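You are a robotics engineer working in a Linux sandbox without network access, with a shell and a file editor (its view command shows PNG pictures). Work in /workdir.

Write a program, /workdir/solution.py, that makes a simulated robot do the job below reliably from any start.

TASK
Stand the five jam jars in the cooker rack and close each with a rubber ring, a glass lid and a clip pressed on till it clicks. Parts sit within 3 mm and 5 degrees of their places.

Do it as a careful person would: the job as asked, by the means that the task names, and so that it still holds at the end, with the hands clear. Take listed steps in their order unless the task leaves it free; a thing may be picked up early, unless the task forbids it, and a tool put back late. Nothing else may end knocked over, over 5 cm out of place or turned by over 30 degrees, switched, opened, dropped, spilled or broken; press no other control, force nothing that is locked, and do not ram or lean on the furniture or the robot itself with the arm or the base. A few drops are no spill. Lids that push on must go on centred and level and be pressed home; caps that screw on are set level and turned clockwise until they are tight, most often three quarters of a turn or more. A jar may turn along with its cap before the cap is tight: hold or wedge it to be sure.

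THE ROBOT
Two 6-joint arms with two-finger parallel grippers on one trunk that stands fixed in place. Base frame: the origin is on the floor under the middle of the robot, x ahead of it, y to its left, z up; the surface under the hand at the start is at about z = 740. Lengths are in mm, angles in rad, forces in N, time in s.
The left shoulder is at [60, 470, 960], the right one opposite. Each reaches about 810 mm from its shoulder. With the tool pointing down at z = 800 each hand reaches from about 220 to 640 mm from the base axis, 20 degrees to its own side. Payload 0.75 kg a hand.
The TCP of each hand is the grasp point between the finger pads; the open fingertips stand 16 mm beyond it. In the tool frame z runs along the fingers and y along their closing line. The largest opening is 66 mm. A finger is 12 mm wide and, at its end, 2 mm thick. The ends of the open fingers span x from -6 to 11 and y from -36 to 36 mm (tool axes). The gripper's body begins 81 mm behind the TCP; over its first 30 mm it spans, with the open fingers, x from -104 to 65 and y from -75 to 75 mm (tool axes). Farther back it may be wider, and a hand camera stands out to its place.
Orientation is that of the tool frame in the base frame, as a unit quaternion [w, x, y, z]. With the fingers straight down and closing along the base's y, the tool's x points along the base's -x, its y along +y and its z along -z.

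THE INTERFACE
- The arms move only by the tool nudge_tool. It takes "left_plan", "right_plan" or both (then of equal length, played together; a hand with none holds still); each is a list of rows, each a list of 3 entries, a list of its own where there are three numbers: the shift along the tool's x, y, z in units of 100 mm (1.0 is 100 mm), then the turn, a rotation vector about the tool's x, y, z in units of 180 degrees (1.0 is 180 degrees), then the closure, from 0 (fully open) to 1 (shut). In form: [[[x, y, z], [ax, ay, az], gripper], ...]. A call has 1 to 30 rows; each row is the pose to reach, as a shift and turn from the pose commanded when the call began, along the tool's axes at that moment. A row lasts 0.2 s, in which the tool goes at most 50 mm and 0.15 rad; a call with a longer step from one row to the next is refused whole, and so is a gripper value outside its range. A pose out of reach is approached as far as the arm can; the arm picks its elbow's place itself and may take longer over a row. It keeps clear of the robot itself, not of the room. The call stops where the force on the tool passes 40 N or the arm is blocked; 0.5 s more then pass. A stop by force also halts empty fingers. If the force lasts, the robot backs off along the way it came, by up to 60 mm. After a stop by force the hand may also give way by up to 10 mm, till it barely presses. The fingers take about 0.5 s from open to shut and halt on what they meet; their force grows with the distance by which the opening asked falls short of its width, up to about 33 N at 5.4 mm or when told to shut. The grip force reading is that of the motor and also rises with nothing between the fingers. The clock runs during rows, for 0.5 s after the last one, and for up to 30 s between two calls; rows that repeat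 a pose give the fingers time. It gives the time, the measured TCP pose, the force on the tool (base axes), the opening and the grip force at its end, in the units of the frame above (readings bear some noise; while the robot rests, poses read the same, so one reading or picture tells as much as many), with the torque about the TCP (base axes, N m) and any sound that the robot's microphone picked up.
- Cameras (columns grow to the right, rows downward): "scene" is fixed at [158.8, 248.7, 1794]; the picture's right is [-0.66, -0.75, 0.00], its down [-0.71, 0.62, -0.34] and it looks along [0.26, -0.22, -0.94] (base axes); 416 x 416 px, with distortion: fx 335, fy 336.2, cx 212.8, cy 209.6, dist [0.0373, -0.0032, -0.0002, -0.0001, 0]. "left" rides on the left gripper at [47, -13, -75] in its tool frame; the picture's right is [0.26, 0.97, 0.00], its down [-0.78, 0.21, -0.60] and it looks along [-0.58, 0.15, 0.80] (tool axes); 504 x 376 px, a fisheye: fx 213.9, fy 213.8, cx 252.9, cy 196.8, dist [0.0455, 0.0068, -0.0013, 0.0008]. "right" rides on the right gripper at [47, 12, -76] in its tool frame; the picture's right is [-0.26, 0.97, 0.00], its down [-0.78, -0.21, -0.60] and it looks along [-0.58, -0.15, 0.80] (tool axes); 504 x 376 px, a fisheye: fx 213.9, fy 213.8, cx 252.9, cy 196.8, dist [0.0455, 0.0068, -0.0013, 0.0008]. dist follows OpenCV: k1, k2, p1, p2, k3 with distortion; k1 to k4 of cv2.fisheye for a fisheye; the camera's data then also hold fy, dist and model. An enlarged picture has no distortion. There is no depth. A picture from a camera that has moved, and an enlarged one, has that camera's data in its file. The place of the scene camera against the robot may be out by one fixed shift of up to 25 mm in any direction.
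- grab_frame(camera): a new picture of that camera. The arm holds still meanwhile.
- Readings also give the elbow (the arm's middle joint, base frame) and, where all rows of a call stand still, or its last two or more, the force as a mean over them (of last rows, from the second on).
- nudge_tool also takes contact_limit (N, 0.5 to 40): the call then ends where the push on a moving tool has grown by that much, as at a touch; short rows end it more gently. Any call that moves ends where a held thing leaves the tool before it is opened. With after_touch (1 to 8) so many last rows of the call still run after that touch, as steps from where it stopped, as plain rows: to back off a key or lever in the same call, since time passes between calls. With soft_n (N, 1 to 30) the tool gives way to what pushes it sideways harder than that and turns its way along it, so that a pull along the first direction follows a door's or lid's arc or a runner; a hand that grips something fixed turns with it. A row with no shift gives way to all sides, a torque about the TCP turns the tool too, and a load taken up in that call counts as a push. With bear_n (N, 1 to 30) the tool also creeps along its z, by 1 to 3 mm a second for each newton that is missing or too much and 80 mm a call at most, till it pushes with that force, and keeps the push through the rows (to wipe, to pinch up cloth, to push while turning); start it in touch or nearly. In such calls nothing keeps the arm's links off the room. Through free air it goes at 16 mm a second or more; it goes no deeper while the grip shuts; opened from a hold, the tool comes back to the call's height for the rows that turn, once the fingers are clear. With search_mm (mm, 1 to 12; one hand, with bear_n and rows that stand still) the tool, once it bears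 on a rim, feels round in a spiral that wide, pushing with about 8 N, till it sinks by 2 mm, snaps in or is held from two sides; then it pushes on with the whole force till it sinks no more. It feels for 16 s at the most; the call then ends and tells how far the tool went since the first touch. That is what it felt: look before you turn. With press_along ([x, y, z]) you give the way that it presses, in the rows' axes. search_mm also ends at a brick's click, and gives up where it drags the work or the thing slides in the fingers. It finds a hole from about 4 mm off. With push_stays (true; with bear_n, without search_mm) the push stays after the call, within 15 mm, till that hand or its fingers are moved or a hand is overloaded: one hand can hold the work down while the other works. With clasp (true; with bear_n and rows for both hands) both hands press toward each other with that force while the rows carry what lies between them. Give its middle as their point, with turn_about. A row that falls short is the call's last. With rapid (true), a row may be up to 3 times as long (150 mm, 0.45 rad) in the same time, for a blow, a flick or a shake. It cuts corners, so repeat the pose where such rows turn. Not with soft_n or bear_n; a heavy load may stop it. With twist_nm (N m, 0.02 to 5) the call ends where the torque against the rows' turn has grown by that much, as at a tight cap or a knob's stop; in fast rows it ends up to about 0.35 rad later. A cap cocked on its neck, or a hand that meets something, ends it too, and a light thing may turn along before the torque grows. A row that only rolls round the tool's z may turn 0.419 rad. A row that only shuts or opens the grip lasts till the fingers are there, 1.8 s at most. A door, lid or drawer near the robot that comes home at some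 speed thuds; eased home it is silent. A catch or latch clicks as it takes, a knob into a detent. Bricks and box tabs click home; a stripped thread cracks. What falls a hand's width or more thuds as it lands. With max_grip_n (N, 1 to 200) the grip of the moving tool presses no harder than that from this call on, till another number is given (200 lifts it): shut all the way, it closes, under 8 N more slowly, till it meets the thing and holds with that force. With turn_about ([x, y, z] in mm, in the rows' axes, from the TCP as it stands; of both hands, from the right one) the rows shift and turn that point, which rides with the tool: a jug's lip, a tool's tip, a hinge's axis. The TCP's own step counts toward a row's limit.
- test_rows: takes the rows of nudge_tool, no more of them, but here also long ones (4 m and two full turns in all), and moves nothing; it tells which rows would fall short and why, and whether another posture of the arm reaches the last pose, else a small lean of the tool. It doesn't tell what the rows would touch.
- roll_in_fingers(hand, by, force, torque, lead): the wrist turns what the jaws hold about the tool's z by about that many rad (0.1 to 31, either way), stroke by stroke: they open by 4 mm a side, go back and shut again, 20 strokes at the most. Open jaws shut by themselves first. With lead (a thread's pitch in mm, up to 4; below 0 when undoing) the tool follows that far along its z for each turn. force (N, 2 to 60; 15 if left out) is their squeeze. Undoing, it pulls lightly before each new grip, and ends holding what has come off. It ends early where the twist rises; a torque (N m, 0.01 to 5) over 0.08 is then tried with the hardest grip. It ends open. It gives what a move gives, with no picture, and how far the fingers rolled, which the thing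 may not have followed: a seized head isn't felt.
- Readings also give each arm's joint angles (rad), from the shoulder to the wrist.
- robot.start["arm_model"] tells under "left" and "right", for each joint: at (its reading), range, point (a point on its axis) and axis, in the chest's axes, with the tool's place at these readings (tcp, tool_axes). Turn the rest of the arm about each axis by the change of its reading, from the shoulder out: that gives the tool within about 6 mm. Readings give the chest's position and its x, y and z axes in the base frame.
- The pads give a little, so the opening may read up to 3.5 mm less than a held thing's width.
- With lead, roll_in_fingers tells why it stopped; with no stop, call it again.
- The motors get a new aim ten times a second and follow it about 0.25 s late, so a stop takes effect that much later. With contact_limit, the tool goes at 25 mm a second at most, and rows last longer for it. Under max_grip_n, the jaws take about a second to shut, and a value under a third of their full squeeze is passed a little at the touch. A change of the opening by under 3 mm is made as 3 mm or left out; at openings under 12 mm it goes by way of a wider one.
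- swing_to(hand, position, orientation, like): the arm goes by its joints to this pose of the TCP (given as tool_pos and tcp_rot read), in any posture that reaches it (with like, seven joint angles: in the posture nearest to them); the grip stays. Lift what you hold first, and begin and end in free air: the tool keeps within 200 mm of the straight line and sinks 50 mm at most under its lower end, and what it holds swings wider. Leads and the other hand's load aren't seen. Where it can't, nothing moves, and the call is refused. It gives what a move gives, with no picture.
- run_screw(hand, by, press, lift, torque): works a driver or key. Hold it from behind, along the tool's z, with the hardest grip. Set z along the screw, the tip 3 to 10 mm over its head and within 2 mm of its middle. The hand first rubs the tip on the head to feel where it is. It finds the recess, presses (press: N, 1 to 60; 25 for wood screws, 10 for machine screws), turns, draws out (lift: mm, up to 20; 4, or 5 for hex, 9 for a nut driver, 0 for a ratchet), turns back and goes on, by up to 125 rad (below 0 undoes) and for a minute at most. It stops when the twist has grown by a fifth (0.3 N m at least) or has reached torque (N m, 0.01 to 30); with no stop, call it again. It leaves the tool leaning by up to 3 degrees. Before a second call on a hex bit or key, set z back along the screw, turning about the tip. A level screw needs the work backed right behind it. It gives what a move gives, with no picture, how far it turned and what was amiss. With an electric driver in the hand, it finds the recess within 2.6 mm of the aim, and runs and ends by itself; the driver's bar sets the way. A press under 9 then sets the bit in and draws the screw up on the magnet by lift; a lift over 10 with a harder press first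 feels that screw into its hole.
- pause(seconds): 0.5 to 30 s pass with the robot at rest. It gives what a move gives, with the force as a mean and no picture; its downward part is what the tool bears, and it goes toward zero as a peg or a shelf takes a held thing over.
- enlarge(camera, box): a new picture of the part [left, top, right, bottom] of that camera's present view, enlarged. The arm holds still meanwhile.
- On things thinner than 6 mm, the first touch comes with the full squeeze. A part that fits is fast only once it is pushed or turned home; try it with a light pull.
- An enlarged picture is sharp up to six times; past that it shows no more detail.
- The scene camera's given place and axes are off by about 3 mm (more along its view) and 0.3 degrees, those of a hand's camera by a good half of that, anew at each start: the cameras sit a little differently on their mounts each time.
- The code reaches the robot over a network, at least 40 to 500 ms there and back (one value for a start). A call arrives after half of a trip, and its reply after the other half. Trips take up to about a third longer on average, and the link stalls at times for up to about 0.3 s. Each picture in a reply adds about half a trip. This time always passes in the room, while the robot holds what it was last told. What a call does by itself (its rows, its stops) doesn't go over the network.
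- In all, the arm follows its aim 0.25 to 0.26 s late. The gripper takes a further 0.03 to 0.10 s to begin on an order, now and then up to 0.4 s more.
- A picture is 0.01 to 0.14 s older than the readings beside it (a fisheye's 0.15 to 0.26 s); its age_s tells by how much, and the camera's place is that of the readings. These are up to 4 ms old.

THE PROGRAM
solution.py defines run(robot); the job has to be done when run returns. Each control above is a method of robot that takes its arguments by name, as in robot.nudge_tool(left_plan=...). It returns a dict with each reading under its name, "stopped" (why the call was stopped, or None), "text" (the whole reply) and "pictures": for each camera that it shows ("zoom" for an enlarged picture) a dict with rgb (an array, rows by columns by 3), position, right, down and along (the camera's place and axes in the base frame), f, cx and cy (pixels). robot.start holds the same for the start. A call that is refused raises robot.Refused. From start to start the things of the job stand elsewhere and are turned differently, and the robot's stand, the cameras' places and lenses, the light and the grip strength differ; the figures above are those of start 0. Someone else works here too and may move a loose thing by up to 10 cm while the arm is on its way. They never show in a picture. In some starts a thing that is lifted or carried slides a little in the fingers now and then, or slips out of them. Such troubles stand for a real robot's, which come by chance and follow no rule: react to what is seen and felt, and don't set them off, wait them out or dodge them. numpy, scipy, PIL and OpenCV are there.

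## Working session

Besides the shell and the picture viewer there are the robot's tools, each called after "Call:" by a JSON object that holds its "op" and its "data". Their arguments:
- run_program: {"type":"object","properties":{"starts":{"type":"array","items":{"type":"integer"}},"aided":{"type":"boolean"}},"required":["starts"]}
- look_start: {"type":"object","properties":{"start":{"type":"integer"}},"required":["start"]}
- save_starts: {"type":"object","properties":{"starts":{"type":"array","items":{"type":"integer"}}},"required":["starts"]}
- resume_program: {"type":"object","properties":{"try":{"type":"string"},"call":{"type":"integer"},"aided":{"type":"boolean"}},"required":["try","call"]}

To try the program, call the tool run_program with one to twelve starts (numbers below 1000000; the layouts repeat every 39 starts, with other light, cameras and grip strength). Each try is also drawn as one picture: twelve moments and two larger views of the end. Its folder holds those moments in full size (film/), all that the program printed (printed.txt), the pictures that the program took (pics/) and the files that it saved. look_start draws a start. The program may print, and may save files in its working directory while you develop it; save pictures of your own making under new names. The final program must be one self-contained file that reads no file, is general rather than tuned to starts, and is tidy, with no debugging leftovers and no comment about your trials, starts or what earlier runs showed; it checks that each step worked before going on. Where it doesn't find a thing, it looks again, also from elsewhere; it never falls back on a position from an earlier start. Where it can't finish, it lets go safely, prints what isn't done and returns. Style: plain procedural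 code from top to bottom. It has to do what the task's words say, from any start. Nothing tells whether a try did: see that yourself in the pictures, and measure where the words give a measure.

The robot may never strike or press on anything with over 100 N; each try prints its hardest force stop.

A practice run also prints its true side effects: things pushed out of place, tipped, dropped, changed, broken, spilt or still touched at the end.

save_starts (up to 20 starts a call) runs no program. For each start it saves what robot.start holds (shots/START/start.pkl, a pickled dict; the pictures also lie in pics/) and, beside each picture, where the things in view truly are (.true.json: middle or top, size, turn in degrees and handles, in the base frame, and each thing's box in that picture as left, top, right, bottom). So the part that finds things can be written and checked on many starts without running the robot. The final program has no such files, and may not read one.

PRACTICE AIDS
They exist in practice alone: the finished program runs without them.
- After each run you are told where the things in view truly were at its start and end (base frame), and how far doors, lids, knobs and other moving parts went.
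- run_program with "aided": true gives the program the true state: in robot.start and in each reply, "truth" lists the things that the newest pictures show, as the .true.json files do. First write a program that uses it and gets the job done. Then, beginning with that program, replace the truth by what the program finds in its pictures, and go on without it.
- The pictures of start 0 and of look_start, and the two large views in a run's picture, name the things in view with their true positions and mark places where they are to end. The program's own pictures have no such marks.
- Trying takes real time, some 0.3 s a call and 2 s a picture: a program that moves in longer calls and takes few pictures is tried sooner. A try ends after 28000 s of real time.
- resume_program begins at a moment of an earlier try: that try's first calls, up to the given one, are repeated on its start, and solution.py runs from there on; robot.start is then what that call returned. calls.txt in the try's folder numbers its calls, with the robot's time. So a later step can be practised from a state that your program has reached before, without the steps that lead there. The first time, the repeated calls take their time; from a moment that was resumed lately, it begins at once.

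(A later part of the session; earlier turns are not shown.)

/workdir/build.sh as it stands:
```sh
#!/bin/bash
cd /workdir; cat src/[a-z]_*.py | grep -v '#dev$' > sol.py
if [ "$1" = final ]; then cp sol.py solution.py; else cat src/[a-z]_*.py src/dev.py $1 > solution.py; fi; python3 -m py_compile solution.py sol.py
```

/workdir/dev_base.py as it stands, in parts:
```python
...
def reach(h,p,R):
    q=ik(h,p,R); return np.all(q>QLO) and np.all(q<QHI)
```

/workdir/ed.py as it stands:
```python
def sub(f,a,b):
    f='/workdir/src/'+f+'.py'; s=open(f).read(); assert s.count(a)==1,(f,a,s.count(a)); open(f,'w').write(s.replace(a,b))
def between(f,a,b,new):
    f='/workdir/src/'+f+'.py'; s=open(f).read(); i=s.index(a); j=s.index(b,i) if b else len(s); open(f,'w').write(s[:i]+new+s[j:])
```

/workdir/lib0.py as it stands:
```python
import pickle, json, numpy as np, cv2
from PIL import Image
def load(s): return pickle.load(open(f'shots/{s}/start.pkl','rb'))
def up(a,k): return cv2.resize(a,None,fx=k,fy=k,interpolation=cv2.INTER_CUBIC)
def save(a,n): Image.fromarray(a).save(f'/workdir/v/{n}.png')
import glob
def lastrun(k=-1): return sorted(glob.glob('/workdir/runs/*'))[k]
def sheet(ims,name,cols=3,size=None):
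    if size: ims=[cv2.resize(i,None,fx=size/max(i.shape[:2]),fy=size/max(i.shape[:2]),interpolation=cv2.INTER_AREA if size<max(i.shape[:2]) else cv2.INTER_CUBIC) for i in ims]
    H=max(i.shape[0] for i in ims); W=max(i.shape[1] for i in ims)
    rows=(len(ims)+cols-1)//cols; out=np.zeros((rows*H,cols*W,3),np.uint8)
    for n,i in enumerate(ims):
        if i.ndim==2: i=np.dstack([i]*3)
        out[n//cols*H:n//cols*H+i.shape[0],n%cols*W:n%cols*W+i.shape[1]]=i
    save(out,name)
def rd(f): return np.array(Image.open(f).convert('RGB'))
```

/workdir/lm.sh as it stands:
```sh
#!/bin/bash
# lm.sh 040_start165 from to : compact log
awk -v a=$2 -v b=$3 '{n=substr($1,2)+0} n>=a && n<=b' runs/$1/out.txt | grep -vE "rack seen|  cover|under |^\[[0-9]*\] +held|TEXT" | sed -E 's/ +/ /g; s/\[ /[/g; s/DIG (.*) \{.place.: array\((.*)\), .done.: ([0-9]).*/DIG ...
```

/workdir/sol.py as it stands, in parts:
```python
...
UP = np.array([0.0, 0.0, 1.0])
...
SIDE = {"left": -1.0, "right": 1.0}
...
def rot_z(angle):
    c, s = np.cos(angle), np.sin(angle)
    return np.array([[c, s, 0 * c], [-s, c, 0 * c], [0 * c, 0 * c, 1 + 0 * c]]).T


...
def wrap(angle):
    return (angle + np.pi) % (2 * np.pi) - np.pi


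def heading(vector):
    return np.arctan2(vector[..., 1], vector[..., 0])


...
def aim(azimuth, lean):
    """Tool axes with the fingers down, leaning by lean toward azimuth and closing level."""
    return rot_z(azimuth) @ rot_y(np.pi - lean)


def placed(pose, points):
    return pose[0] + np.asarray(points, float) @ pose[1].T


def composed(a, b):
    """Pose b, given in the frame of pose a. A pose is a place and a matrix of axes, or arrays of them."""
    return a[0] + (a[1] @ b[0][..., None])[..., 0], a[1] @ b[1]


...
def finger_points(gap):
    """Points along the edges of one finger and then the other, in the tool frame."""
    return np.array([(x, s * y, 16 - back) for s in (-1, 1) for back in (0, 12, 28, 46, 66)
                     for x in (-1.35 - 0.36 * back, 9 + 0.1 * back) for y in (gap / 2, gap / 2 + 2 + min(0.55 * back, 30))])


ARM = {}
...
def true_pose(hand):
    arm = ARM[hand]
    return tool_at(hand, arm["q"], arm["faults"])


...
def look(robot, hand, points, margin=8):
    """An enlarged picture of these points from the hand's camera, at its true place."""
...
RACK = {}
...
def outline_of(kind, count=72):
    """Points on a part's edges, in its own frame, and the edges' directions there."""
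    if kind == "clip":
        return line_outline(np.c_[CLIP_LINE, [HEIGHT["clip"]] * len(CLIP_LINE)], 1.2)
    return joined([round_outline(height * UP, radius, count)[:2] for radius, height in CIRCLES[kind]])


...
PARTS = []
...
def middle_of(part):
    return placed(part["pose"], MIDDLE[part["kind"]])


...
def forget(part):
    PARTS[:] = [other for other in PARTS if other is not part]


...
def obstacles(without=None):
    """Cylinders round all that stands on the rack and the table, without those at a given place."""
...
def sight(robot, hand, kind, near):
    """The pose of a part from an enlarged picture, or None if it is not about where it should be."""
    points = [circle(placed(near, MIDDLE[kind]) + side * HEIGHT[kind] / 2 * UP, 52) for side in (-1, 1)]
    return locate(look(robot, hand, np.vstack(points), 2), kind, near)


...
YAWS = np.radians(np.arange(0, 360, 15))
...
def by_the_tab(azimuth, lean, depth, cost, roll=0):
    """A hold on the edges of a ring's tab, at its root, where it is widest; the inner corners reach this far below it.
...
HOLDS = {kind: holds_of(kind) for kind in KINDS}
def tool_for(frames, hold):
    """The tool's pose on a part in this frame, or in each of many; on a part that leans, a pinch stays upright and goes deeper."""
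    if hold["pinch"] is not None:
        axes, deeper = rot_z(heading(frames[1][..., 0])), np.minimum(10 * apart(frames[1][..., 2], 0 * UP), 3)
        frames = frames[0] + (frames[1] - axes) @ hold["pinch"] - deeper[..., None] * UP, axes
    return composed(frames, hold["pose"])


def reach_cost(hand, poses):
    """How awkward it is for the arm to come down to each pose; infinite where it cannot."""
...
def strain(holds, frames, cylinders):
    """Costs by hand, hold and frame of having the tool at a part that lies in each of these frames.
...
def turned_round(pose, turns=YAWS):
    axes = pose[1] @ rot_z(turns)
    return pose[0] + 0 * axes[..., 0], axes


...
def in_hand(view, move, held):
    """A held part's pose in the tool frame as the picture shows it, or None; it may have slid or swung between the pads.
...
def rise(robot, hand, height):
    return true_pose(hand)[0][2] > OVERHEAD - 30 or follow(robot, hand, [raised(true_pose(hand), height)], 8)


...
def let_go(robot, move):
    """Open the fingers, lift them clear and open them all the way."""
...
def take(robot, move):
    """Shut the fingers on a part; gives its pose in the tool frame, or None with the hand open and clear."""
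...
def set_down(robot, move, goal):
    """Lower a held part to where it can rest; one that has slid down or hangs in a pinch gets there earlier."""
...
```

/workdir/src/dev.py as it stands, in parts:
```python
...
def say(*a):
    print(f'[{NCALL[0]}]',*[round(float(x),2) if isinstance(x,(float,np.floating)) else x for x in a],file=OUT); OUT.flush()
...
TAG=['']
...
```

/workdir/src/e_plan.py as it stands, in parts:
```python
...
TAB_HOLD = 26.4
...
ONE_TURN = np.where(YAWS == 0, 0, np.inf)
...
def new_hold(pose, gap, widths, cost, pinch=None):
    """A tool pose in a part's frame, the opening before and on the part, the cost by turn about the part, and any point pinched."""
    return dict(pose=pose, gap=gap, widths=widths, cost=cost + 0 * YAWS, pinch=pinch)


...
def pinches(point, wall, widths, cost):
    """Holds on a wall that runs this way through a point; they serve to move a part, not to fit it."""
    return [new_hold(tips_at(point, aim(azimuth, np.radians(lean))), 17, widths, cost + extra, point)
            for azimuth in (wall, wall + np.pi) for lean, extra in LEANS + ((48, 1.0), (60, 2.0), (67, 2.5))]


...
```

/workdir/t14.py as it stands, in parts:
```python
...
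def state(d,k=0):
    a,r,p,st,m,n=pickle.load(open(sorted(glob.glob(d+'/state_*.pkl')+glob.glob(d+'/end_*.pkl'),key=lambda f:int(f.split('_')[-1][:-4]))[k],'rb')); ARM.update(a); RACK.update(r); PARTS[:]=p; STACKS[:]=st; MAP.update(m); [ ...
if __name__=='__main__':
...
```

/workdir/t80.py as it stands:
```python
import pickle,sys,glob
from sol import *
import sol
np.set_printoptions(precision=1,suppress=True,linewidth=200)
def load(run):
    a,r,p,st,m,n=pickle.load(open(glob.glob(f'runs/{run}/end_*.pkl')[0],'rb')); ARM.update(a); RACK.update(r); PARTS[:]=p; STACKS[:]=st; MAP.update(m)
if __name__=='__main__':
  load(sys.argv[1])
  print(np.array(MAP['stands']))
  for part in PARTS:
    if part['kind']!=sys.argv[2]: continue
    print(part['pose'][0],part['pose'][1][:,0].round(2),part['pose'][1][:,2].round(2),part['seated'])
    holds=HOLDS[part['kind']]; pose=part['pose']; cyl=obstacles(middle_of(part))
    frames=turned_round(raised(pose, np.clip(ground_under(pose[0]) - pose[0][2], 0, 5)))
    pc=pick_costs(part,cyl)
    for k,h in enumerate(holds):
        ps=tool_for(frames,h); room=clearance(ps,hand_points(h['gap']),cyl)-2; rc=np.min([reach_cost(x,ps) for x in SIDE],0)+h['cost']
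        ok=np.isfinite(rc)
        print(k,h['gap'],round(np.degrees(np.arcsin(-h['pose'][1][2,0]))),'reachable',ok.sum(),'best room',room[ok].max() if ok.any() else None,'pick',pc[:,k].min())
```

```bash
cd /workdir && cat t14.py | head -20; cat > t86.py <<'E'
from t80 import *
import re
def mk(lean,roll=0,sweep=0):
    h=by_the_tab(np.pi,lean,min(2.7, 8 - 10.35 * np.sin(np.radians(lean))),0,roll)
    h['pose']=composed((0*UP,rot_z(np.radians(sweep))),h['pose']); return h
LE=(8,20,32,43,53)
sets={'old':HOLDS['ring'][:9]}
for r in (7,10,14): sets[f'r{r}']=[mk(l,s*r) for l in LE[:4] for s in (-1,1)]
for r in (10,15,20): sets[f's{r}']=[mk(l,0,s*r) for l in LE for s in (-1,1)]
seen=set()
for d in sorted(glob.glob('runs/04[2-6]_start*'),reverse=True):
  n=int(d.split('start')[1])%39
  fs=sorted(glob.glob(d+'/state_*.pkl'),key=lambda f:int(f.split('_')[-1][:-4]))
  if n in seen or not fs: continue
  seen.add(n)
  a,r,p,st,m,_=pickle.load(open(fs[0],'rb')); ARM.update(a); RACK.update(r)
  worst=None
  for q in p:
    if q['kind']!='ring': continue
    out={}
    for name,holds in sets.items():
        ds=np.arange(-60,200,5.)
        fr=(q['pose'][0]+np.outer(ds,[1,0,0]),np.repeat(q['pose'][1][None],len(ds),0))
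        c=np.array([[reach_cost(h,tool_for(fr,x)) for h in SIDE] for x in holds]).min(1)
        ok=np.isfinite(c.min(0)); k=np.flatnonzero(ok).max() if ok.any() else 0
        b=c[:,k].argmin(); out[name]=(ds[k],LE[b//2] if name!='old' else b)
        if name=='old' and ds[k]>60: break
    if worst is None or out['old'][0]<worst[0]['old'][0]: worst=out,q
  print(n,d[5:],worst[1]['pose'][0].round(),round(np.degrees(heading(worst[1]['pose'][1][:,0]))),*[f"{k}:{v[0]:.0f}({v[1]})" for k,v in worst[0].items()],flush=True)
E
OMP_NUM_THREADS=1 timeout 550 python3 t86.py
```

```text
import pickle,sys,glob
from sol import *
from lib0 import *
from t12 import plan_picture
def state(d,k=0):
    a,r,p,st,m,n=pickle.load(open(sorted(glob.glob(d+'/state_*.pkl')+glob.glob(d+'/end_*.pkl'),key=lambda f:int(f.split('_')[-1][:-4]))[k],'rb')); ARM.update(a); RACK.update(r); PARTS[:]=p; STACKS[:]=st; MAP.update(m); [s.update(reopened=s.get("reopened") if isinstance(s.get("reopened"),list) else []) for s in STACKS]; MAP["stands"]=m.get("stands") or [q["pose"][0] for q in p if q["pose"][0][2]>750 and q["pose"][0][2]<770]; [(q.setdefault('misfits',0),q.setdefault('seated',False)) for q in PARTS]; return n
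if __name__=='__main__':
  ims=[]
  for d in sys.argv[1:]:
    d='runs/'+d; state(d); ims.append(plan_picture([v for v in pickle.load(open(d+'/views.pkl','rb')) if v['tag']=='survey']))
    print(d,[(p['kind'],p['pose'][0].round(),round(p['quality'],2)) for p in PARTS if p['quality']<.75])
  sheet(ims,'a',2)
def balanced_views(d):
    V=pickle.load(open(d+'/views.pkl','rb'))
    for h in SIDE:
        if 'balance' in ARM[h]: continue
        cal=[seen_from(v,h,s) for v in V if v['hand']==h and v['tag']=='' for q,s in ARM[h]['located'] if np.allclose(q,v['q'])]
        g=white_balance(cal)
        for v in V:
            if v['hand']==h: v['rgb']=np.uint8(np.minimum(v['rgb']*g,255))
28 046_start28 [ 609. -258.  760.] 145 old:85(3)
27 046_start27 [ 562. -307.  760.] 141 old:130(4)
26 046_start26 [ 600. -269.  760.] 145 old:105(3)
25 046_start25 [ 589. -285.  760.] 135 old:90(3)
24 046_start24 [ 567. -277.  760.] 149 old:155(4)
23 046_start23 [ 631. -153.  760.] 0 old:-10(8) r7:-60(8) r10:-60(8) r14:-60(8) s10:-60(8) s15:-60(8) s20:-60(8)
22 046_start22 [ 572. -301.  760.] 143 old:100(3)
21 046_start21 [ 592. -194.  760.] 144 old:65(3)
20 046_start20 [ 626. -225.  760.] 151 old:85(3)
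18 045_start291 [ 600. -267.  760.] 147 old:115(3)
17 045_start290 [ 479. -333.  760.] -139 old:195(1)
16 045_start289 [ 598. -317.  760.] 148 old:150(4)
15 045_start288 [ 549. -336.  760.] 134 old:135(3)
13 045_start286 [ 619. -321.  760.] 150 old:140(4)
12 045_start285 [ 644. -289.  760.] 145 old:60(4) r7:75(43) r10:85(43) r14:95(43) s10:95(53) s15:105(53) s20:120(53)
11 045_start284 [ 623. -260.  760.] 148 old:85(3)
8 045_start281 [ 656. -320.  760.] 143 old:80(4)
5 045_start278 [ 590. -359.  760.] 145 old:160(4)
3 045_start276 [ 627. -236.  760.] 145 old:35(3) r7:55(43) r10:60(43) r14:70(43) s10:70(53) s15:85(53) s20:100(53)
19 044_start175 [ 609. -292.  760.] 147 old:115(3)
2 044_start158 [ 564. -290.  760.] 143 old:145(3)
9 042_start243 [ 606. -156.  760.] 146 old:25(2) r7:55(32) r10:65(32) r14:80(32) s10:65(43) s15:85(53) s20:105(53)
7 042_start241 [ 607. -210.  760.] 145 old:75(3)
6 042_start240 [ 619. -236.  760.] 151 old:90(3)
4 042_start238 [ 515. -336.  760.] 133 old:165(3)
1 042_start235 [ 580. -326.  760.] 147 old:150(4)
0 042_start234 [ 583. -304.  760.] 143 old:130(3)
```

```bash
cd /workdir && cat > t87.py <<'E'
from t80 import *
def mk(lean,roll=0,sweep=0):
    h=by_the_tab(np.pi,lean,min(2.7, 8 - 10.35 * np.sin(np.radians(lean))),0,roll)
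    h['pose']=composed((0*UP,rot_z(np.radians(sweep))),h['pose']); return h
LE=(8,20,26,32,43,53)
sets={'old':HOLDS['ring'][:9]}
for r in (7,10,14): sets[f'r{r}']=[mk(l,s*r) for l in LE[:5] for s in (-1,1)]
for r in (10,15,20,25): sets[f's{r}']=[mk(l,0,s*r) for l in LE for s in (-1,1)]
sets['r7s12']=[mk(l,t*7,s*12) for l in LE for s,t in ((1,1),(1,-1))]
for d,place in (('046_start23',(631,-153)),('046_start23',(641,-150)),('050_start62',(630,-152)),('050_start62',(645,-152))):
  load(d)
  for hd in (134,141):
    out={}
    for name,holds in sets.items():
        ds=np.arange(-60,200,5.)
        fr=(np.array([*place,760])+np.outer(ds,[1,0,0]),np.repeat(rot_z(np.radians(hd))[None],len(ds),0))
        c=np.array([[reach_cost(h,tool_for(fr,x)) for h in SIDE] for x in holds]).min(1)
        ok=np.isfinite(c.min(0)); k=np.flatnonzero(ok).max() if ok.any() else 0
        b=c[:,k].argmin(); out[name]=(ds[k],LE[b//2] if name!='old' else b)
    print(d,place,hd,*[f"{k}:{v[0]:.0f}({v[1]})" for k,v in out.items()],flush=True)
E
OMP_NUM_THREADS=1 timeout 550 python3 t87.py; python3 - <<'E'
import pickle,glob,numpy as np
np.set_printoptions(precision=1,suppress=True)
for d in ('050_start62',):
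    a,r,p,st,m,_=pickle.load(open(sorted(glob.glob(f'/workdir/runs/{d}/state_*.pkl'))[0],'rb'))
    for q in p:
        if q['kind']=='ring': print(q['pose'][0],np.degrees(np.arctan2(q['pose'][1][1,0],q['pose'][1][0,0])))
E
```

```text
046_start23 (631, -153) 134 old:-60(1) r7:-35(20) r10:-20(20) r14:-5(20) s10:-30(43) s15:-10(43) s20:10(43) s25:30(53) r7s12:0(32)
046_start23 (631, -153) 141 old:-40(2) r7:-15(32) r10:-5(32) r14:10(32) s10:-5(43) s15:15(53) s20:35(53) s25:55(53) r7s12:25(43)
046_start23 (641, -150) 134 old:-60(0) r7:-45(20) r10:-35(20) r14:-20(20) s10:-40(43) s15:-25(43) s20:-5(43) s25:15(53) r7s12:-10(43)
046_start23 (641, -150) 141 old:-55(2) r7:-25(32) r10:-15(32) r14:0(32) s10:-15(43) s15:5(53) s20:25(53) s25:40(53) r7s12:15(43)
050_start62 (630, -152) 134 old:-60(0) r7:-35(20) r10:-25(20) r14:-5(20) s10:-30(43) s15:-15(43) s20:5(43) s25:25(53) r7s12:0(43)
050_start62 (630, -152) 141 old:-45(2) r7:-15(32) r10:-5(32) r14:10(32) s10:-5(43) s15:15(53) s20:35(53) s25:50(53) r7s12:25(43)
050_start62 (645, -152) 134 old:-60(0) r7:-50(20) r10:-40(20) r14:-20(20) s10:-45(43) s15:-30(43) s20:-10(43) s25:10(53) r7s12:-15(43)
050_start62 (645, -152) 141 old:-60(2) r7:-30(32) r10:-20(32) r14:-5(32) s10:-20(43) s15:0(53) s20:20(53) s25:35(53) r7s12:10(43)
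[ 557.9 -103.7  760. ] -146.99892949516953
[ 547.8 -188.7  760. ] 158.92304097424358
[ 620.4 -240.7  760. ] 177.74980714371623
[641.2 -70.1 760. ] -167.00719436857253
[ 630.2 -155.   760. ] 0.0
```

```bash
cd /workdir && ls -t exp | tr '\n' ' '; echo; grep -l -i "across\|squash" exp/* | head; ls *.md *.txt 2>/dev/null; cat show2.py; ./lm.sh 050_start62 639 690 150
```

```text
roll.py replay.py ringdrop.py resend.py rackdrop.py drop.py e11.py e10.py e9.py body.py full.py e8.py e2.py common.py e7.py e6.py e5.py e4.py e3.py common_old.py e1.py 
o1.txt
o2.txt
import pickle,sys
from sol import *
from lib0 import *
ims=[]; C={}
for a in sys.argv[3:]:
    r,c=a.split('/'); r='runs/0'+r.replace('_','_start')
    if r not in C: C[r]=pickle.load(open(r+'/views.pkl','rb'))
    for v in C[r]:
        if int(c.split(':')[0])<=v['call']<=int(c.split(':')[-1]):
            im=v['rgb'].copy()
            for kind,pose in v.get('fits',[]):
                for p in project(v,placed(pose,solid_outline(kind,(v["place"]-pose[0])@pose[1])[0][::3])): cv2.circle(im,tuple(np.int32(np.clip(p,-9,999).round())),1,(0,0,255),-1)
            cv2.putText(im,f"{a.split('/')[0]} {v['call']} {v['tag']}",(5,22),0,.7,(255,255,0),2); ims.append(im)
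sheet(ims,'a',int(sys.argv[1]),int(sys.argv[2]))
[639] sight ring 0.89 [22.5 -8.8 -56.6] deg [0. 0. 0.]
[639] MOVE ring right 13 27 -3.51 [638.6 -155. 760. ] -> [437.1 85.5 808. ] seat
[643] sight ring 0.94 [4.5 2.5 -1.7] deg [-19.1 2.5 0.3]
[649] MOVE ring right 43 32 1.87 [648.6 -89.3 760. ] -> [437.1 85.5 808. ] seat
[655] sight ring 1.0 [-0.2 0.7 0.8] deg [-0.3 -0.9 0. ]
[664] gentle 12.4
[665] grip ring 11.6 miss [-0.9 -0.2 -0.4] F [-1.4 -1.5 1.6] 12.57
[677] down True miss [-1.1 -0.2 -1.8] F [-1.7 -2.6 2.4] 11.2
[681] sight ring 1.05 [0.1 -1.3 0.4] deg [0. 0. 0.]
[681] MOVE ring left 13 27 -3.91 [436.8 85. 808.4] -> [557.6 164.9 808. ] seat
[688] sight ring 1.04 [0.8 -0.4 -0.4] deg [0. 0. 0.]
```

```bash
cd /workdir && python3 show2.py 3 450 46_23/449:449 50_62/309:309 50_62/643:643 50_60/599:625 | tail -1; grep -n "ring" exp/e[3-8].py | head -30
```

```text
exp/e3.py:7:    move_round(robot,'right','ring',np.array([532,-201,760.]),t,.35,-2,54,2.5,above=22); keep()
exp/e8.py:4:        if p['kind']=='ring' and p['pose'][1][0,0]==1: p['pose']=(p['pose'][0],rot_z(np.pi))
```

View /workdir/v/a.png

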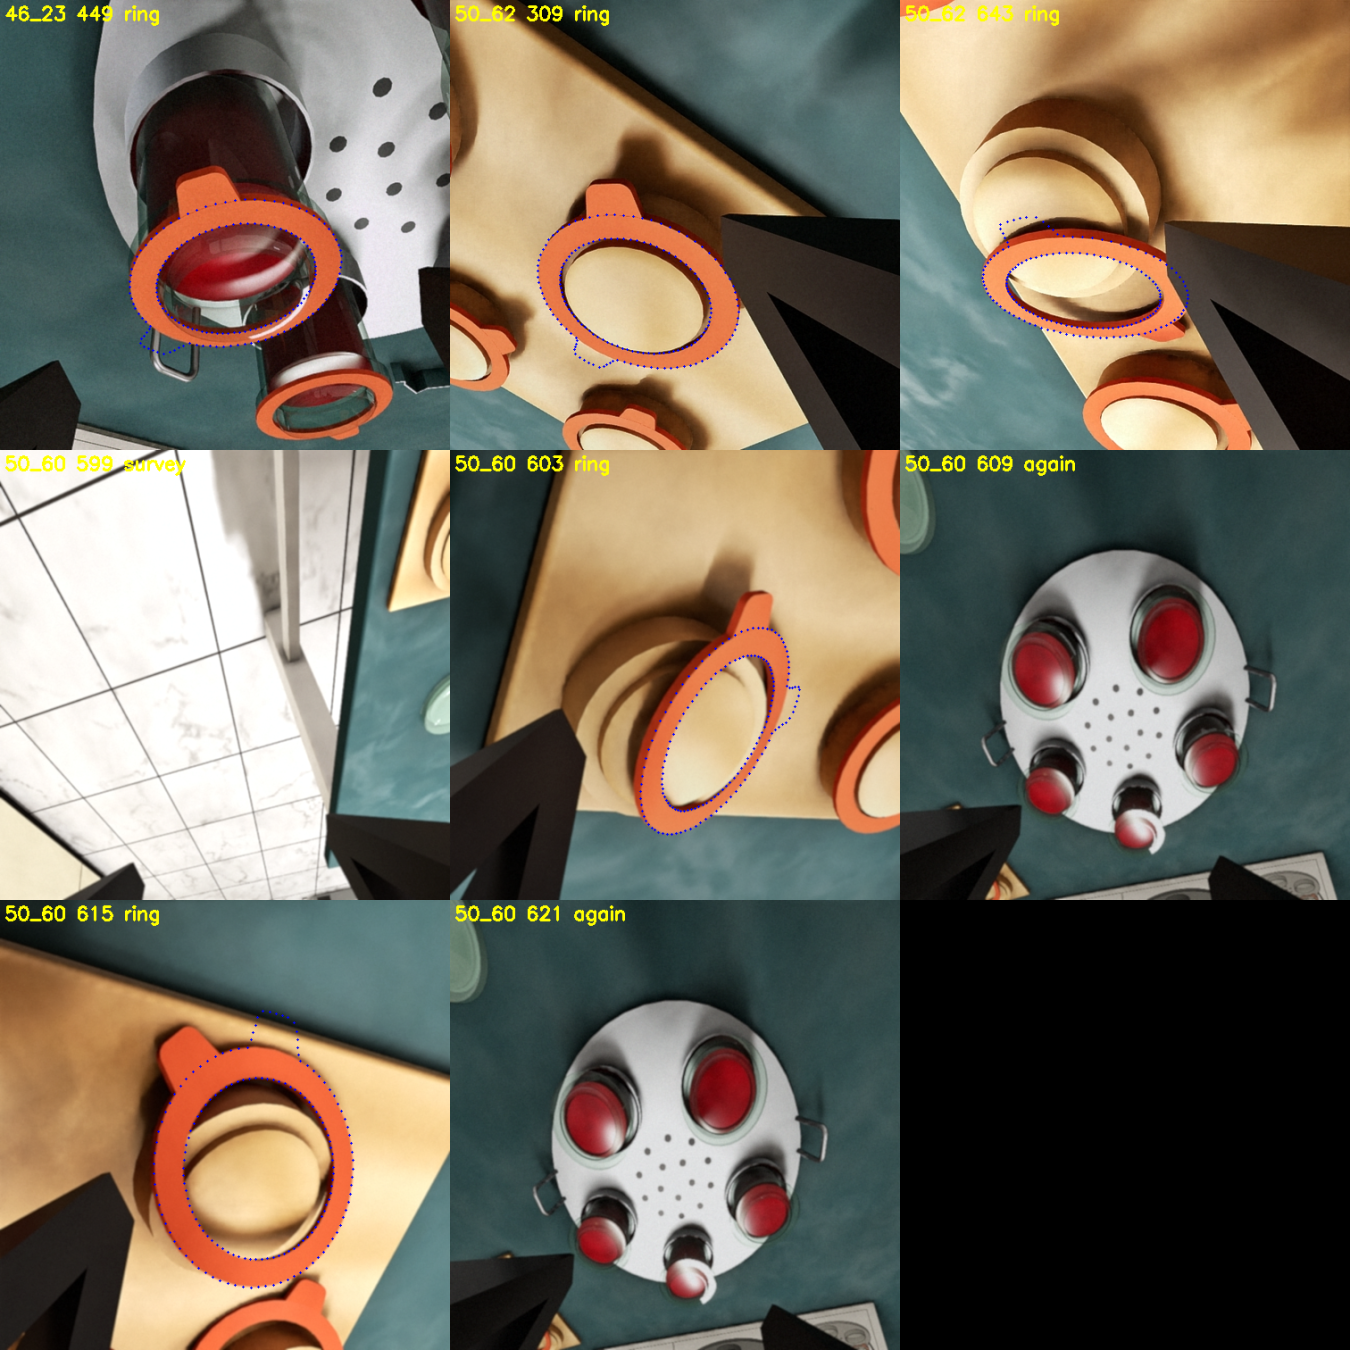

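```bash
cd /workdir && cat > exp/sweep.py <<'E'
# test: can closing fingers sweep a ring's tab round on its stand?
def swept(lean,sweep):
    h=by_the_tab(np.pi,lean,min(2.7, 8 - 10.35 * np.sin(np.radians(lean))),0)
    h['pose']=composed((0*UP,rot_z(np.radians(sweep))),h['pose']); h['gap']=30+0.75*abs(sweep); return h
def fill_rack(robot):
    TAG[0]='ring'
    rings=[p for p in PARTS if p['kind']=='ring']
    k=0
    for rnd in range(2):
        for part in rings:
            k+=1
            size=(15,25,20)[k%3]
            holds=[swept(l,s*size) for l in (32,43,53) for s in (-1,1)]
            fr=turned_round(part['pose'],YAWS[:1])
            c=strain(holds,fr,obstacles(middle_of(part)))[1,:,0]+np.array([2,2,0,0,0,0])*(k%2)
            if not np.isfinite(c.min()) or part['pose'][1][2,2]<.99: say('skip',part['pose'][0]); continue
            f=c.argmin(); move=dict(hand='right',kind='ring',part=part,hold=holds[f],turn=0.,stack=None,end=part['pose'])
            say('SWEEP lean',(32,43,53)[f//2],'by',size*(-1,1)[f%2],part['pose'][0],np.degrees(heading(part['pose'][1][:,0])))
            held=take(robot,move)
            if held is None and any(p is part for p in PARTS): say('replan'); held=take(robot,move)
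            before=part['pose']
            if held is not None:
                at=true_pose('right')
                if rnd:
                    rise(robot,'right',32); view=look(robot,'right',placed(composed(true_pose('right'),held),outline_of('ring')[0]),30); in_hand(view,move,held); say('gap up',ARM['right']['gap'])
                    set_down(robot,move,at)
                let_go(robot,move)
            forget(part)
            pose=sight(robot,'right','ring',before)
            if pose is not None:
                say('RESULT',held is not None,'moved',pose[0]-before[0],'turned',np.degrees(wrap(heading(pose[1][:,0])-heading(before[1][:,0]))),'tilt',np.degrees(np.arccos(pose[1][2,2])))
                part['pose']=pose
            PARTS.append(part)
CAP[0]=600
main=job
run0=run
def run(robot):
    import io,contextlib
    with contextlib.redirect_stdout(io.StringIO()): run0(robot)
E
./build.sh exp/sweep.py
```

```text
(no output)
```

Call:
{"op": "run_program", "data": {"starts": [62,321,59]}}

```text
start 62: the program ran to its end; ended at 428 s after 318 calls; force stops 0; side effects: none; picture: runs/051_start62/film.png
truly, at the start (base frame, mm): cooker rack middle [486.0, 139.0, 761.0], turned 0.0 degrees; jam jar middle [370.0, 453.0, 773.0], turned 76.0 degrees; rubber ring middle [648.0, -71.0, 761.0], turned -74.0 degrees; glass lid middle [462.0, -23.0, 745.0], turned -89.0 degrees; jam jar middle [379.0, 344.0, 773.0], turned -37.0 degrees; rubber ring middle [642.0, -153.0, 761.0], turned -129.0 degrees; glass lid middle [474.0, -156.0, 745.0], turned -88.0 degrees; jam jar middle [622.0, 344.0, 773.0], turned 19.0 degrees; rubber ring middle [635.0, -241.0, 761.0], turned -89.0 degrees; glass lid middle [457.0, -277.0, 745.0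], turned -61.0 degrees; jam jar middle [622.0, 452.0, 773.0], turned 112.0 degrees; rubber ring middle [567.0, -109.0, 761.0], turned -54.0 degrees; glass lid middle [376.0, -83.0, 745.0], turned -93.0 degrees; jam jar middle [492.0, 563.0, 773.0], turned 147.0 degrees; rubber ring middle [560.0, -191.0, 761.0], turned -109.0 degrees; glass lid middle [397.0, -181.0, 745.0], turned -97.0 degrees
truly, at the end (base frame, mm): cooker rack middle [486.0, 139.0, 761.0], turned 0.0 degrees; jam jar middle [370.0, 453.0, 773.0], turned 76.0 degrees; rubber ring middle [658.0, -70.0, 763.0], turned -62.0 degrees; glass lid middle [462.0, -23.0, 745.0], turned -89.0 degrees; jam jar middle [379.0, 344.0, 773.0], turned -37.0 degrees; rubber ring middle [652.0, -153.0, 761.0], turned -128.0 degrees; glass lid middle [474.0, -156.0, 745.0], turned -88.0 degrees; jam jar middle [622.0, 344.0, 773.0], turned 19.0 degrees; rubber ring middle [650.0, -244.0, 761.0], turned -83.0 degrees; glass lid middle [457.0, -277.0, 745.0], turned -61.0 degrees; jam jar middle [622.0, 452.0, 773.0], turned 112.0 degrees; rubber ring middle [576.0, -110.0, 761.0], turned -91.0 degrees; glass lid middle [376.0, -83.0, 745.0], turned -93.0 degrees; jam jar middle [492.0, 563.0, 773.0], turned 147.0 degrees; rubber ring middle [573.0, -194.0, 761.0], turned -111.0 degrees; glass lid middle [397.0, -181.0, 745.0], turned -97.0 degrees

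start 321: the program ran to its end; ended at 541 s after 366 calls; force stops 0; side effects: none; picture: runs/051_start321/film.png
truly, at the start (base frame, mm): cooker rack middle [473.0, 123.0, 761.0], turned -89.0 degrees; jam jar middle [298.0, 482.0, 773.0], turned -42.0 degrees; rubber ring middle [605.0, -88.0, 761.0], turned -72.0 degrees; glass lid middle [306.0, 86.0, 745.0], turned -27.0 degrees; jam jar middle [600.0, 374.0, 773.0], turned -87.0 degrees; rubber ring middle [603.0, -170.0, 761.0], turned -127.0 degrees; glass lid middle [404.0, -85.0, 745.0], turned 95.0 degrees; jam jar middle [361.0, 392.0, 773.0], turned 18.0 degrees; rubber ring middle [599.0, -258.0, 761.0], turned -87.0 degrees; glass lid middle [429.0, -268.0, 745.0], turned -102.0 degrees; jam jar middle [408.0, 484.0, 773.0], turned 131.0 degrees; rubber ring middle [526.0, -129.0, 761.0], turned -52.0 degrees; glass lid middle [316.0, -66.0, 745.0], turned 3.0 degrees; jam jar middle [442.0, 326.0, 773.0], turned -88.0 degrees; rubber ring middle [522.0, -211.0, 761.0], turned -107.0 degrees; glass lid middle [338.0, -284.0, 745.0], turned 93.0 degrees
truly, at the end (base frame, mm): cooker rack middle [473.0, 123.0, 761.0], turned -89.0 degrees; jam jar middle [298.0, 482.0, 773.0], turned -42.0 degrees; rubber ring middle [617.0, -84.0, 761.0], turned -79.0 degrees; glass lid middle [306.0, 86.0, 745.0], turned -27.0 degrees; jam jar middle [600.0, 374.0, 773.0], turned -87.0 degrees; rubber ring middle [614.0, -168.0, 761.0], turned -119.0 degrees; glass lid middle [404.0, -85.0, 745.0], turned 95.0 degrees; jam jar middle [361.0, 392.0, 773.0], turned 18.0 degrees; rubber ring middle [614.0, -252.0, 763.0], turned -134.0 degrees; glass lid middle [429.0, -268.0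, 745.0], turned -102.0 degrees; jam jar middle [408.0, 484.0, 773.0], turned 131.0 degrees; rubber ring middle [537.0, -123.0, 761.0], turned -92.0 degrees; glass lid middle [316.0, -66.0, 745.0], turned 3.0 degrees; jam jar middle [442.0, 326.0, 773.0], turned -88.0 degrees; rubber ring middle [534.0, -208.0, 761.0], turned -114.0 degrees; glass lid middle [338.0, -284.0, 745.0], turned 93.0 degrees

start 59: the program ran to its end; ended at 534 s after 369 calls; force stops 0; side effects: none; picture: runs/051_start59/film.png
truly, at the start (base frame, mm): cooker rack middle [470.0, 70.0, 761.0], turned -90.0 degrees; jam jar middle [459.0, 450.0, 773.0], turned -177.0 degrees; rubber ring middle [611.0, -164.0, 761.0], turned -69.0 degrees; glass lid middle [286.0, -92.0, 745.0], turned -145.0 degrees; jam jar middle [617.0, 531.0, 773.0], turned -9.0 degrees; rubber ring middle [613.0, -247.0, 761.0], turned -124.0 degrees; glass lid middle [413.0, -248.0, 745.0], turned -94.0 degrees; jam jar middle [324.0, 426.0, 773.0], turned -57.0 degrees; rubber ring middle [614.0, -335.0, 761.0], turned -84.0 degrees; glass lid middle [428.0, -329.0, 745.0], turned 7.0 degrees; jam jar middle [494.0, 355.0, 773.0], turned -175.0 degrees; rubber ring middle [533.0, -210.0, 761.0], turned -49.0 degrees; glass lid middle [403.0, -106.0, 745.0], turned 20.0 degrees; jam jar middle [688.0, 344.0, 773.0], turned -118.0 degrees; rubber ring middle [534.0, -292.0, 761.0], turned -104.0 degrees; glass lid middle [310.0, -310.0, 745.0], turned 8.0 degrees
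truly, at the end (base frame, mm): cooker rack middle [470.0, 70.0, 761.0], turned -90.0 degrees; jam jar middle [459.0, 450.0, 773.0], turned -177.0 degrees; rubber ring middle [624.0, -164.0, 761.0], turned -65.0 degrees; glass lid middle [286.0, -92.0, 745.0], turned -145.0 degrees; jam jar middle [617.0, 531.0, 773.0], turned -9.0 degrees; rubber ring middle [624.0, -245.0, 761.0], turned -114.0 degrees; glass lid middle [413.0, -248.0, 745.0], turned -94.0 degrees; jam jar middle [324.0, 426.0, 773.0], turned -57.0 degrees; rubber ring middle [628.0, -331.0, 763.0], turned -136.0 degrees; glass lid middle [428.0, -329.0, 745.0], turned 7.0 degrees; jam jar middle [494.0, 355.0, 773.0], turned -175.0 degrees; rubber ring middle [544.0, -204.0, 761.0], turned -93.0 degrees; glass lid middle [403.0, -106.0, 745.0], turned 20.0 degrees; jam jar middle [688.0, 344.0, 773.0], turned -118.0 degrees; rubber ring middle [608.0, -282.0, 759.0], turned -167.0 degrees; glass lid middle [310.0, -310.0, 745.0], turned 8.0 degrees
```

```bash
cd /workdir; for d in runs/051_start*; do echo "== $d"; grep -E "SWEEP|gentle|grip ring|NOT GRIP|RESULT|STOP|skip|replan|held|gap up|Error" $d/out.txt | sed -E 's/ +/ /g; s/\[ /[/g; s/^\[[0-9]*\] //' | tr '\n' '|' | sed 's/SWEEP/\nSWEEP/g; s/skip/\nskip/g' | cut -c1-330; echo; done
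```

```text
== runs/051_start321

SWEEP lean 43 by 25 [611.7 -158.2 760. ] 145.16|gentle 12.5|grip ring 11.2 miss [-0.3 1.4 -0.9] F [-1.8 -1.3 1.3] 12.52|RESULT True moved [2.2 0.2 0. ] turned 23.03 tilt 0.0|
SWEEP lean 32 by 20 [609.8 -72.4 760. ] -159.0|gentle 10.0|grip ring 9.5 miss [-1.5 -1.4 -2.4] F [1.4 1.2 0.2] 12.09|RESULT True moved [1.6 2. 0.3] turned 21.13 tilt 0.0|
SWEEP lean 53 by 15 [534.7 -203. 760. ] 165.24|gentle 12.2|grip ring 11.0 miss [1.7 0.2 -0.2] F [-1.7 -1.8 2.4] 13.53|RESULT True moved [3.6 -0.2 0.4] turned 14.38 tilt 0.0|
SWEEP lean 32 by -25 [533. -116.8 760. ] -139.01|gentle 12.0|grip ring 11.2 miss [0.9 0.5 -0.8] F [-1. -0.5 1.2] 13.32|RESULT True moved [3. 2. -0.3] turned -23.26 tilt 0.0|
SWEEP lean 43 by -20 [614.6 -243.9 760. ] -173.14|gentle 13.2|grip ring 12.2 miss [1.9 0.5 0.2] F [-1.3 -0.6 1.6] 13.61|RESULT True moved [3. 0.8 -0.1] turned -19.15 tilt 0.0|
SWEEP lean 32 by -15 [614.2 -157.6 760.3] 169.47|gentle 12.2|grip ring 11.2 miss [-0.3 -0.3 -2.5] F [-2.2 -1.5 0.8] 12.76|held ring 0.69 [-1.2 -0.2 -1.6] deg [1.5 0.7 -0.9]|gap up 11.2|RESULT True moved [0.1 -1. -0.1] turned -14.88 tilt 0.0|
SWEEP lean 43 by -25 [612.3 -70. 760.5] -137.47|gentle 13.2|grip ring 12.2 miss [-0.1 0.8 -0.7] F [-2.8 -2.7 2.3] 13.02|held ring 0.85 [-0.6 -1.2 -0.1] deg [0.1 -0.9 -0.4]|gap up 12.2|RESULT True moved [2.1 -0.4 1.8] turned -27.98 tilt 3.95|
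SWEEP lean 32 by -20 [539.1 -204.1 760.2] -179.63|gentle 12.8|grip ring 12.0 miss [0.8 -0. -0.8] F [-1.1 -0.6 0.9] 13.15|held ring 0.78 [-0.3 -0.6 0.3] deg [-0.3 -0.5 -0.2]|gap up 12.0|RESULT True moved [2.3 0.3 1.5] turned -20.46 tilt 3.9|
SWEEP lean 43 by -15 [537.7 -114.8 759.8] -161.42|gentle 13.0|grip ring 12.0 miss [1.6 2.4 -0.4] F [-1. -0.9 1.3] 13.79|held ring 0.83 [0.3 0. 0.5] deg [-0.8 -0.6 1.4]|gap up 12.0|RESULT True moved [2.5 0.2 0.3] turned -17.65 tilt 0.0|
SWEEP lean 32 by -25 [620.3 -242. 760.3] 167.0|gentle 13.0|grip ring 12.2 miss [0.8 0.3 0.2] F [-3.2 -2.4 1.5] 13.18|held ring 0.8 [-1.4 -0.7 -0.4] deg [0. -0. -0.5]|gap up 12.2|RESULT True moved [2.9 0.2 1.7] turned -27.4 tilt 7.27|

== runs/051_start59

SWEEP lean 43 by 25 [634. -225.8 760. ] 149.51|gentle 12.2|grip ring 11.2 miss [-0.4 0.1 -1.1] F [-2.1 -1.2 1.7] 12.73|RESULT True moved [2.2 0.4 -0.1] turned 26.5 tilt 0.0|
SWEEP lean 53 by -20 [551.6 -189.8 760. ] -134.99|gentle 12.9|grip ring 12.2 miss [1.6 0.9 0.3] F [-2.7 -1.5 2.2] 13.6|RESULT True moved [2.3 1.5 -0.1] turned -19.45 tilt 0.0|
SWEEP lean 43 by -15 [626.3 -140. 760. ] -156.08|gentle 12.9|grip ring 11.9 miss [0.8 0.5 0.7] F [-1.6 -1.8 1.7] 13.27|RESULT True moved [2.9 0.2 0.1] turned -16.73 tilt 0.0|
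SWEEP lean 53 by 25 [559.2 -275.5 760. ] 169.32|gentle 13.2|grip ring 12.5 miss [1.6 -0.9 -0.2] F [-2.8 -1. 2.3] 13.66|RESULT True moved [3.3 -0.7 0.6] turned 24.09 tilt 0.0|
SWEEP lean 43 by -20 [641.4 -311. 760. ] -169.08|gentle 12.2|grip ring 11.2 miss [1.2 1. 0.5] F [-2.2 -1.1 1.9] 13.39|RESULT True moved [3.5 -0.7 0. ] turned -22.83 tilt 0.0|
SWEEP lean 32 by -15 [635.5 -225.3 760.2] 177.01|gentle 12.5|grip ring 11.9 miss [-0.1 -0.2 -1.3] F [-0.8 -0.6 1.4] 12.82|held ring 0.72 [-0.2 1.1 -1.2] deg [1. 1. -0.5]|gap up 11.9|RESULT True moved [1.9 2.5 0.2] turned -15.36 tilt 0.0|
SWEEP lean 43 by -25 [554. -188.3 760.1] -154.34|gentle 13.2|grip ring 12.2 miss [0.1 1.5 0.5] F [-1.8 -1.8 1.4] 13.14|held ring 0.89 [0. 0.1 0.1] deg [0. -0.2 -0. ]|gap up 12.2|RESULT True moved [0.6 2.2 0.4] turned -25.11 tilt 0.0|
SWEEP lean 32 by 20 [630.1 -139.5 760.4] -171.99|gentle 13.2|grip ring 12.5 miss [1.3 1.1 -1. ] F [-2.9 -1.8 2.2] 13.46|held ring 0.87 [-0.5 0.1 -0.4] deg [-0.1 0. -0.4]|gap up 12.5|RESULT True moved [2.6 0.4 0. ] turned 20.61 tilt 0.0|
SWEEP lean 53 by 15 [564.2 -275.2 759.9] -166.31|gentle 13.2|grip ring 12.2 miss [1.2 0.5 -0.1] F [-2.6 -0.9 2.4] 13.4|held ring 0.85 [-0.3 1.2 0.1] deg [0.2 0.4 -0.8]|gap up 12.2|STOP stopped in row 6 (right hand): the held thing left the tool; the commanded pose is now the measured one|RESULT True moved [17.8 11.4 15.3] turned
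SWEEP lean 32 by -25 [647. -310.9 760.1] 167.03|gentle 11.9|grip ring 10.9 miss [-0.9 -0.8 -1.9] F [1.3 1. -0.1] 12.62|held ring 0.58 [-1.8 -2.3 -1.3] deg [2.3 0.4 -1.9]|gap up 10.9|RESULT True moved [0.7 -2.3 1.9] turned -28.13 tilt 5.71|

== runs/051_start62

SWEEP lean 43 by -25 [557.5 -103.6 760. ] -147.0|gentle 13.2|grip ring 12.0 miss [1.6 1.6 0.4] F [-1.8 -1.7 1.7] 13.75|RESULT True moved [3. 1.1 -0.8] turned -25.97 tilt 0.0|
SWEEP lean 32 by 20 [547.7 -188.5 760. ] 157.75|gentle 12.0|grip ring 11.2 miss [0.2 0.6 -0.3] F [-2.9 -1.9 1.7] 12.87|RESULT True moved [2.5 -0.7 -0. ] turned 18.11 tilt 0.0|
SWEEP lean 43 by -15 [619.7 -240.6 760. ] 177.75|gentle 0.0|grip ring 0.0 miss [0.9 2. -0.1] F [-0.6 -0.1 0.9] 13.18|NOT GRIPPED [0.9 2. -0.1] F [-0.6 -0.1 0.9]|RESULT False moved [11.6 -2.4 0.1] turned -14.91 tilt 0.0|
SWEEP lean 43 by 25 [641.1 -70.1 760. ] -165.53|gentle 12.8|grip ring 11.6 miss [0.5 0.4 0.3] F [-4.5 -2.4 1.5] 13.09|RESULT True moved [1.8 1.5 -0.2] turned 25.19 tilt 0.0|
skip [629.5 -155.2 760. ]|
SWEEP lean 32 by -15 [559.8 -100.8 759.3] -172.96|gentle 12.4|grip ring 11.6 miss [0.3 -0.5 -1.6] F [-1.6 -1.3 1.2] 12.98|held ring 0.78 [-1. 0.6 -0.1] deg [0.2 -1.2 -1.1]|gap up 11.6|RESULT True moved [1. -0.7 -0.5] turned -12.61 tilt 0.0|
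SWEEP lean 43 by -25 [549.9 -187.6 759.7] 176.16|gentle 12.4|grip ring 11.2 miss [-0.1 -0.4 -1.2] F [-1.8 -1.6 1.6] 12.87|held ring 0.72 [-1.7 -0.5 -0.9] deg [0.2 -0.6 -0.5]|gap up 11.2|RESULT True moved [3.8 -1.3 -2. ] turned -21.18 tilt 0.0|
SWEEP lean 32 by 20 [632.2 -241.1 760.1] 162.99|gentle 12.4|grip ring 11.2 miss [0.6 -0.4 -1.8] F [-1.7 -0.8 1.2] 13.19|held ring 0.89 [-0.8 0.8 -0.4] deg [-0.8 -0.6 0.9]|gap up 11.2|RESULT True moved [0.9 -0.8 -0.3] turned 21.47 tilt 0.0|
SWEEP lean 43 by -15 [646.1 -69. 760.3] -139.16|gentle 12.8|grip ring 12.0 miss [0.3 0.1 -1. ] F [-3.1 -2.5 1.4] 13.01|held ring 0.75 [0.5 -0.7 1. ] deg [0.6 -1.1 0.5]|gap up 11.6|RESULT True moved [1.9 0.5 1.5] turned -15.45 tilt 3.87|
skip [629.5 -155.2 760. ]|
```

```bash
cd /workdir && python3 - <<'E'
from ed import *
between('e_plan','def by_the_tab(','def pinches(','''def by_the_tab(azimuth, lean, cost, sweep=0):
    """A hold on the edges of a ring's tab, at its root, where it is widest.

    With a sweep, the closing fingers turn the ring that far round its stand, for a tab that points out of the arm's reach.
    """
    axes = aim(azimuth, np.radians(lean))
    depth = min(2.7 if lean else 2, 8 - 10.35 * np.sin(np.radians(lean))) if azimuth else 1
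    corner, higher = finger_points(0)[[0, 4] if azimuth else [2, 6]] @ axes.T
    overhang = max(0, (corner[0] - higher[0]) / (higher[2] - corner[2])) * (depth + 2)
    pose = composed((0 * UP, rot_z(np.radians(sweep))), (np.array([TAB_HOLD + overhang, 0, -depth]) - corner, axes))
    return new_hold(pose, 32 + 0.67 * abs(sweep), (8, 15.5), cost + ONE_TURN, sweep=sweep)


''')
E
grep -n "def between" -A8 ed.py; grep -n "by_the_tab" -B1 -A1 src/e_plan.py; sed -n '/def by_the_tab/,/def holds_of/p' src/e_plan.py; grep -n "by_the_tab" -A8 src_old8/e_plan.py | head -14
```

```text
3:def between(f,a,b,new):
4-    f='/workdir/src/'+f+'.py'; s=open(f).read(); i=s.index(a); j=s.index(b,i) if b else len(s); open(f,'w').write(s[:i]+new+s[j:])
34-
35:def by_the_tab(azimuth, lean, cost, sweep=0):
36-    """A hold on the edges of a ring's tab, at its root, where it is widest.
--
56-    if kind == "ring":
57:        holds = [by_the_tab(np.pi, lean, min(2.7, 8 - 10.35 * np.sin(np.radians(lean))), cost) for lean, cost in LEANS]
58:        holds += [by_the_tab(np.pi, 0, 2, 2.0)] + [by_the_tab(0.0, lean, 1, 2.0 + 5 * cost) for lean, cost in LEANS[:3]]
59:        holds += [by_the_tab(np.pi, lean, 2.7, cost, side * roll) for lean, roll, cost in ((22, 14, 1.5), (15, 27, 4.0)) for side in (-1, 1)]
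60-        return holds + pinches(np.array([24.6, 0, -2]), np.pi / 2, (0.5, 10), np.where(np.cos(YAWS) < 0.8, 2.0, np.inf))
def by_the_tab(azimuth, lean, cost, sweep=0):
    """A hold on the edges of a ring's tab, at its root, where it is widest.

    With a sweep, the closing fingers turn the ring that far round its stand, for a tab that points out of the arm's reach.
    """
    axes = aim(azimuth, np.radians(lean))
    depth = min(2.7 if lean else 2, 8 - 10.35 * np.sin(np.radians(lean))) if azimuth else 1
    corner, higher = finger_points(0)[[0, 4] if azimuth else [2, 6]] @ axes.T
    overhang = max(0, (corner[0] - higher[0]) / (higher[2] - corner[2])) * (depth + 2)
    pose = composed((0 * UP, rot_z(np.radians(sweep))), (np.array([TAB_HOLD + overhang, 0, -depth]) - corner, axes))
    return new_hold(pose, 32 + 0.67 * abs(sweep), (8, 15.5), cost + ONE_TURN, sweep=sweep)


def pinches(point, wall, widths, cost):
    """Holds on a wall that runs this way through a point; they serve to move a part, not to fit it."""
    return [new_hold(tips_at(point, aim(azimuth, np.radians(lean))), 17, widths, cost + extra, point)
            for azimuth in (wall, wall + np.pi) for lean, extra in LEANS + ((48, 1.0), (60, 2.0), (67, 2.5))]


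def holds_of(kind):
35:def by_the_tab(azimuth, lean, depth, cost):
36-    """A hold on the edges of a ring's tab, at its root, where it is widest; the inner corners reach this far below it."""
37-    axes = aim(azimuth, np.radians(lean))
38-    corner, higher = finger_points(0)[[0, 4] if azimuth else [2, 6]] @ axes.T
39-    overhang = max(0, (corner[0] - higher[0]) / (higher[2] - corner[2])) * (depth + 2)
40-    return new_hold((np.array([TAB_HOLD + overhang, 0, -depth]) - corner, axes), 32, (8, 15.5), cost + ONE_TURN)
41-
42-
43-def pinches(point, wall, widths, cost):
--
52:        holds = [by_the_tab(np.pi, lean, min(2.7, 8 - 10.35 * np.sin(np.radians(lean))), cost) for lean, cost in LEANS]
53:        holds += [by_the_tab(np.pi, 0, 2, 2.0)] + [by_the_tab(0.0, lean, 1, 2.0 + 5 * cost) for lean, cost in LEANS[:3]]
54-        return holds + pinches(np.array([24.6, 0, -2]), np.pi / 2, (0.5, 10), np.where(np.cos(YAWS) < 0.8, 2.0, np.inf))
55-    if kind == "clip":
```

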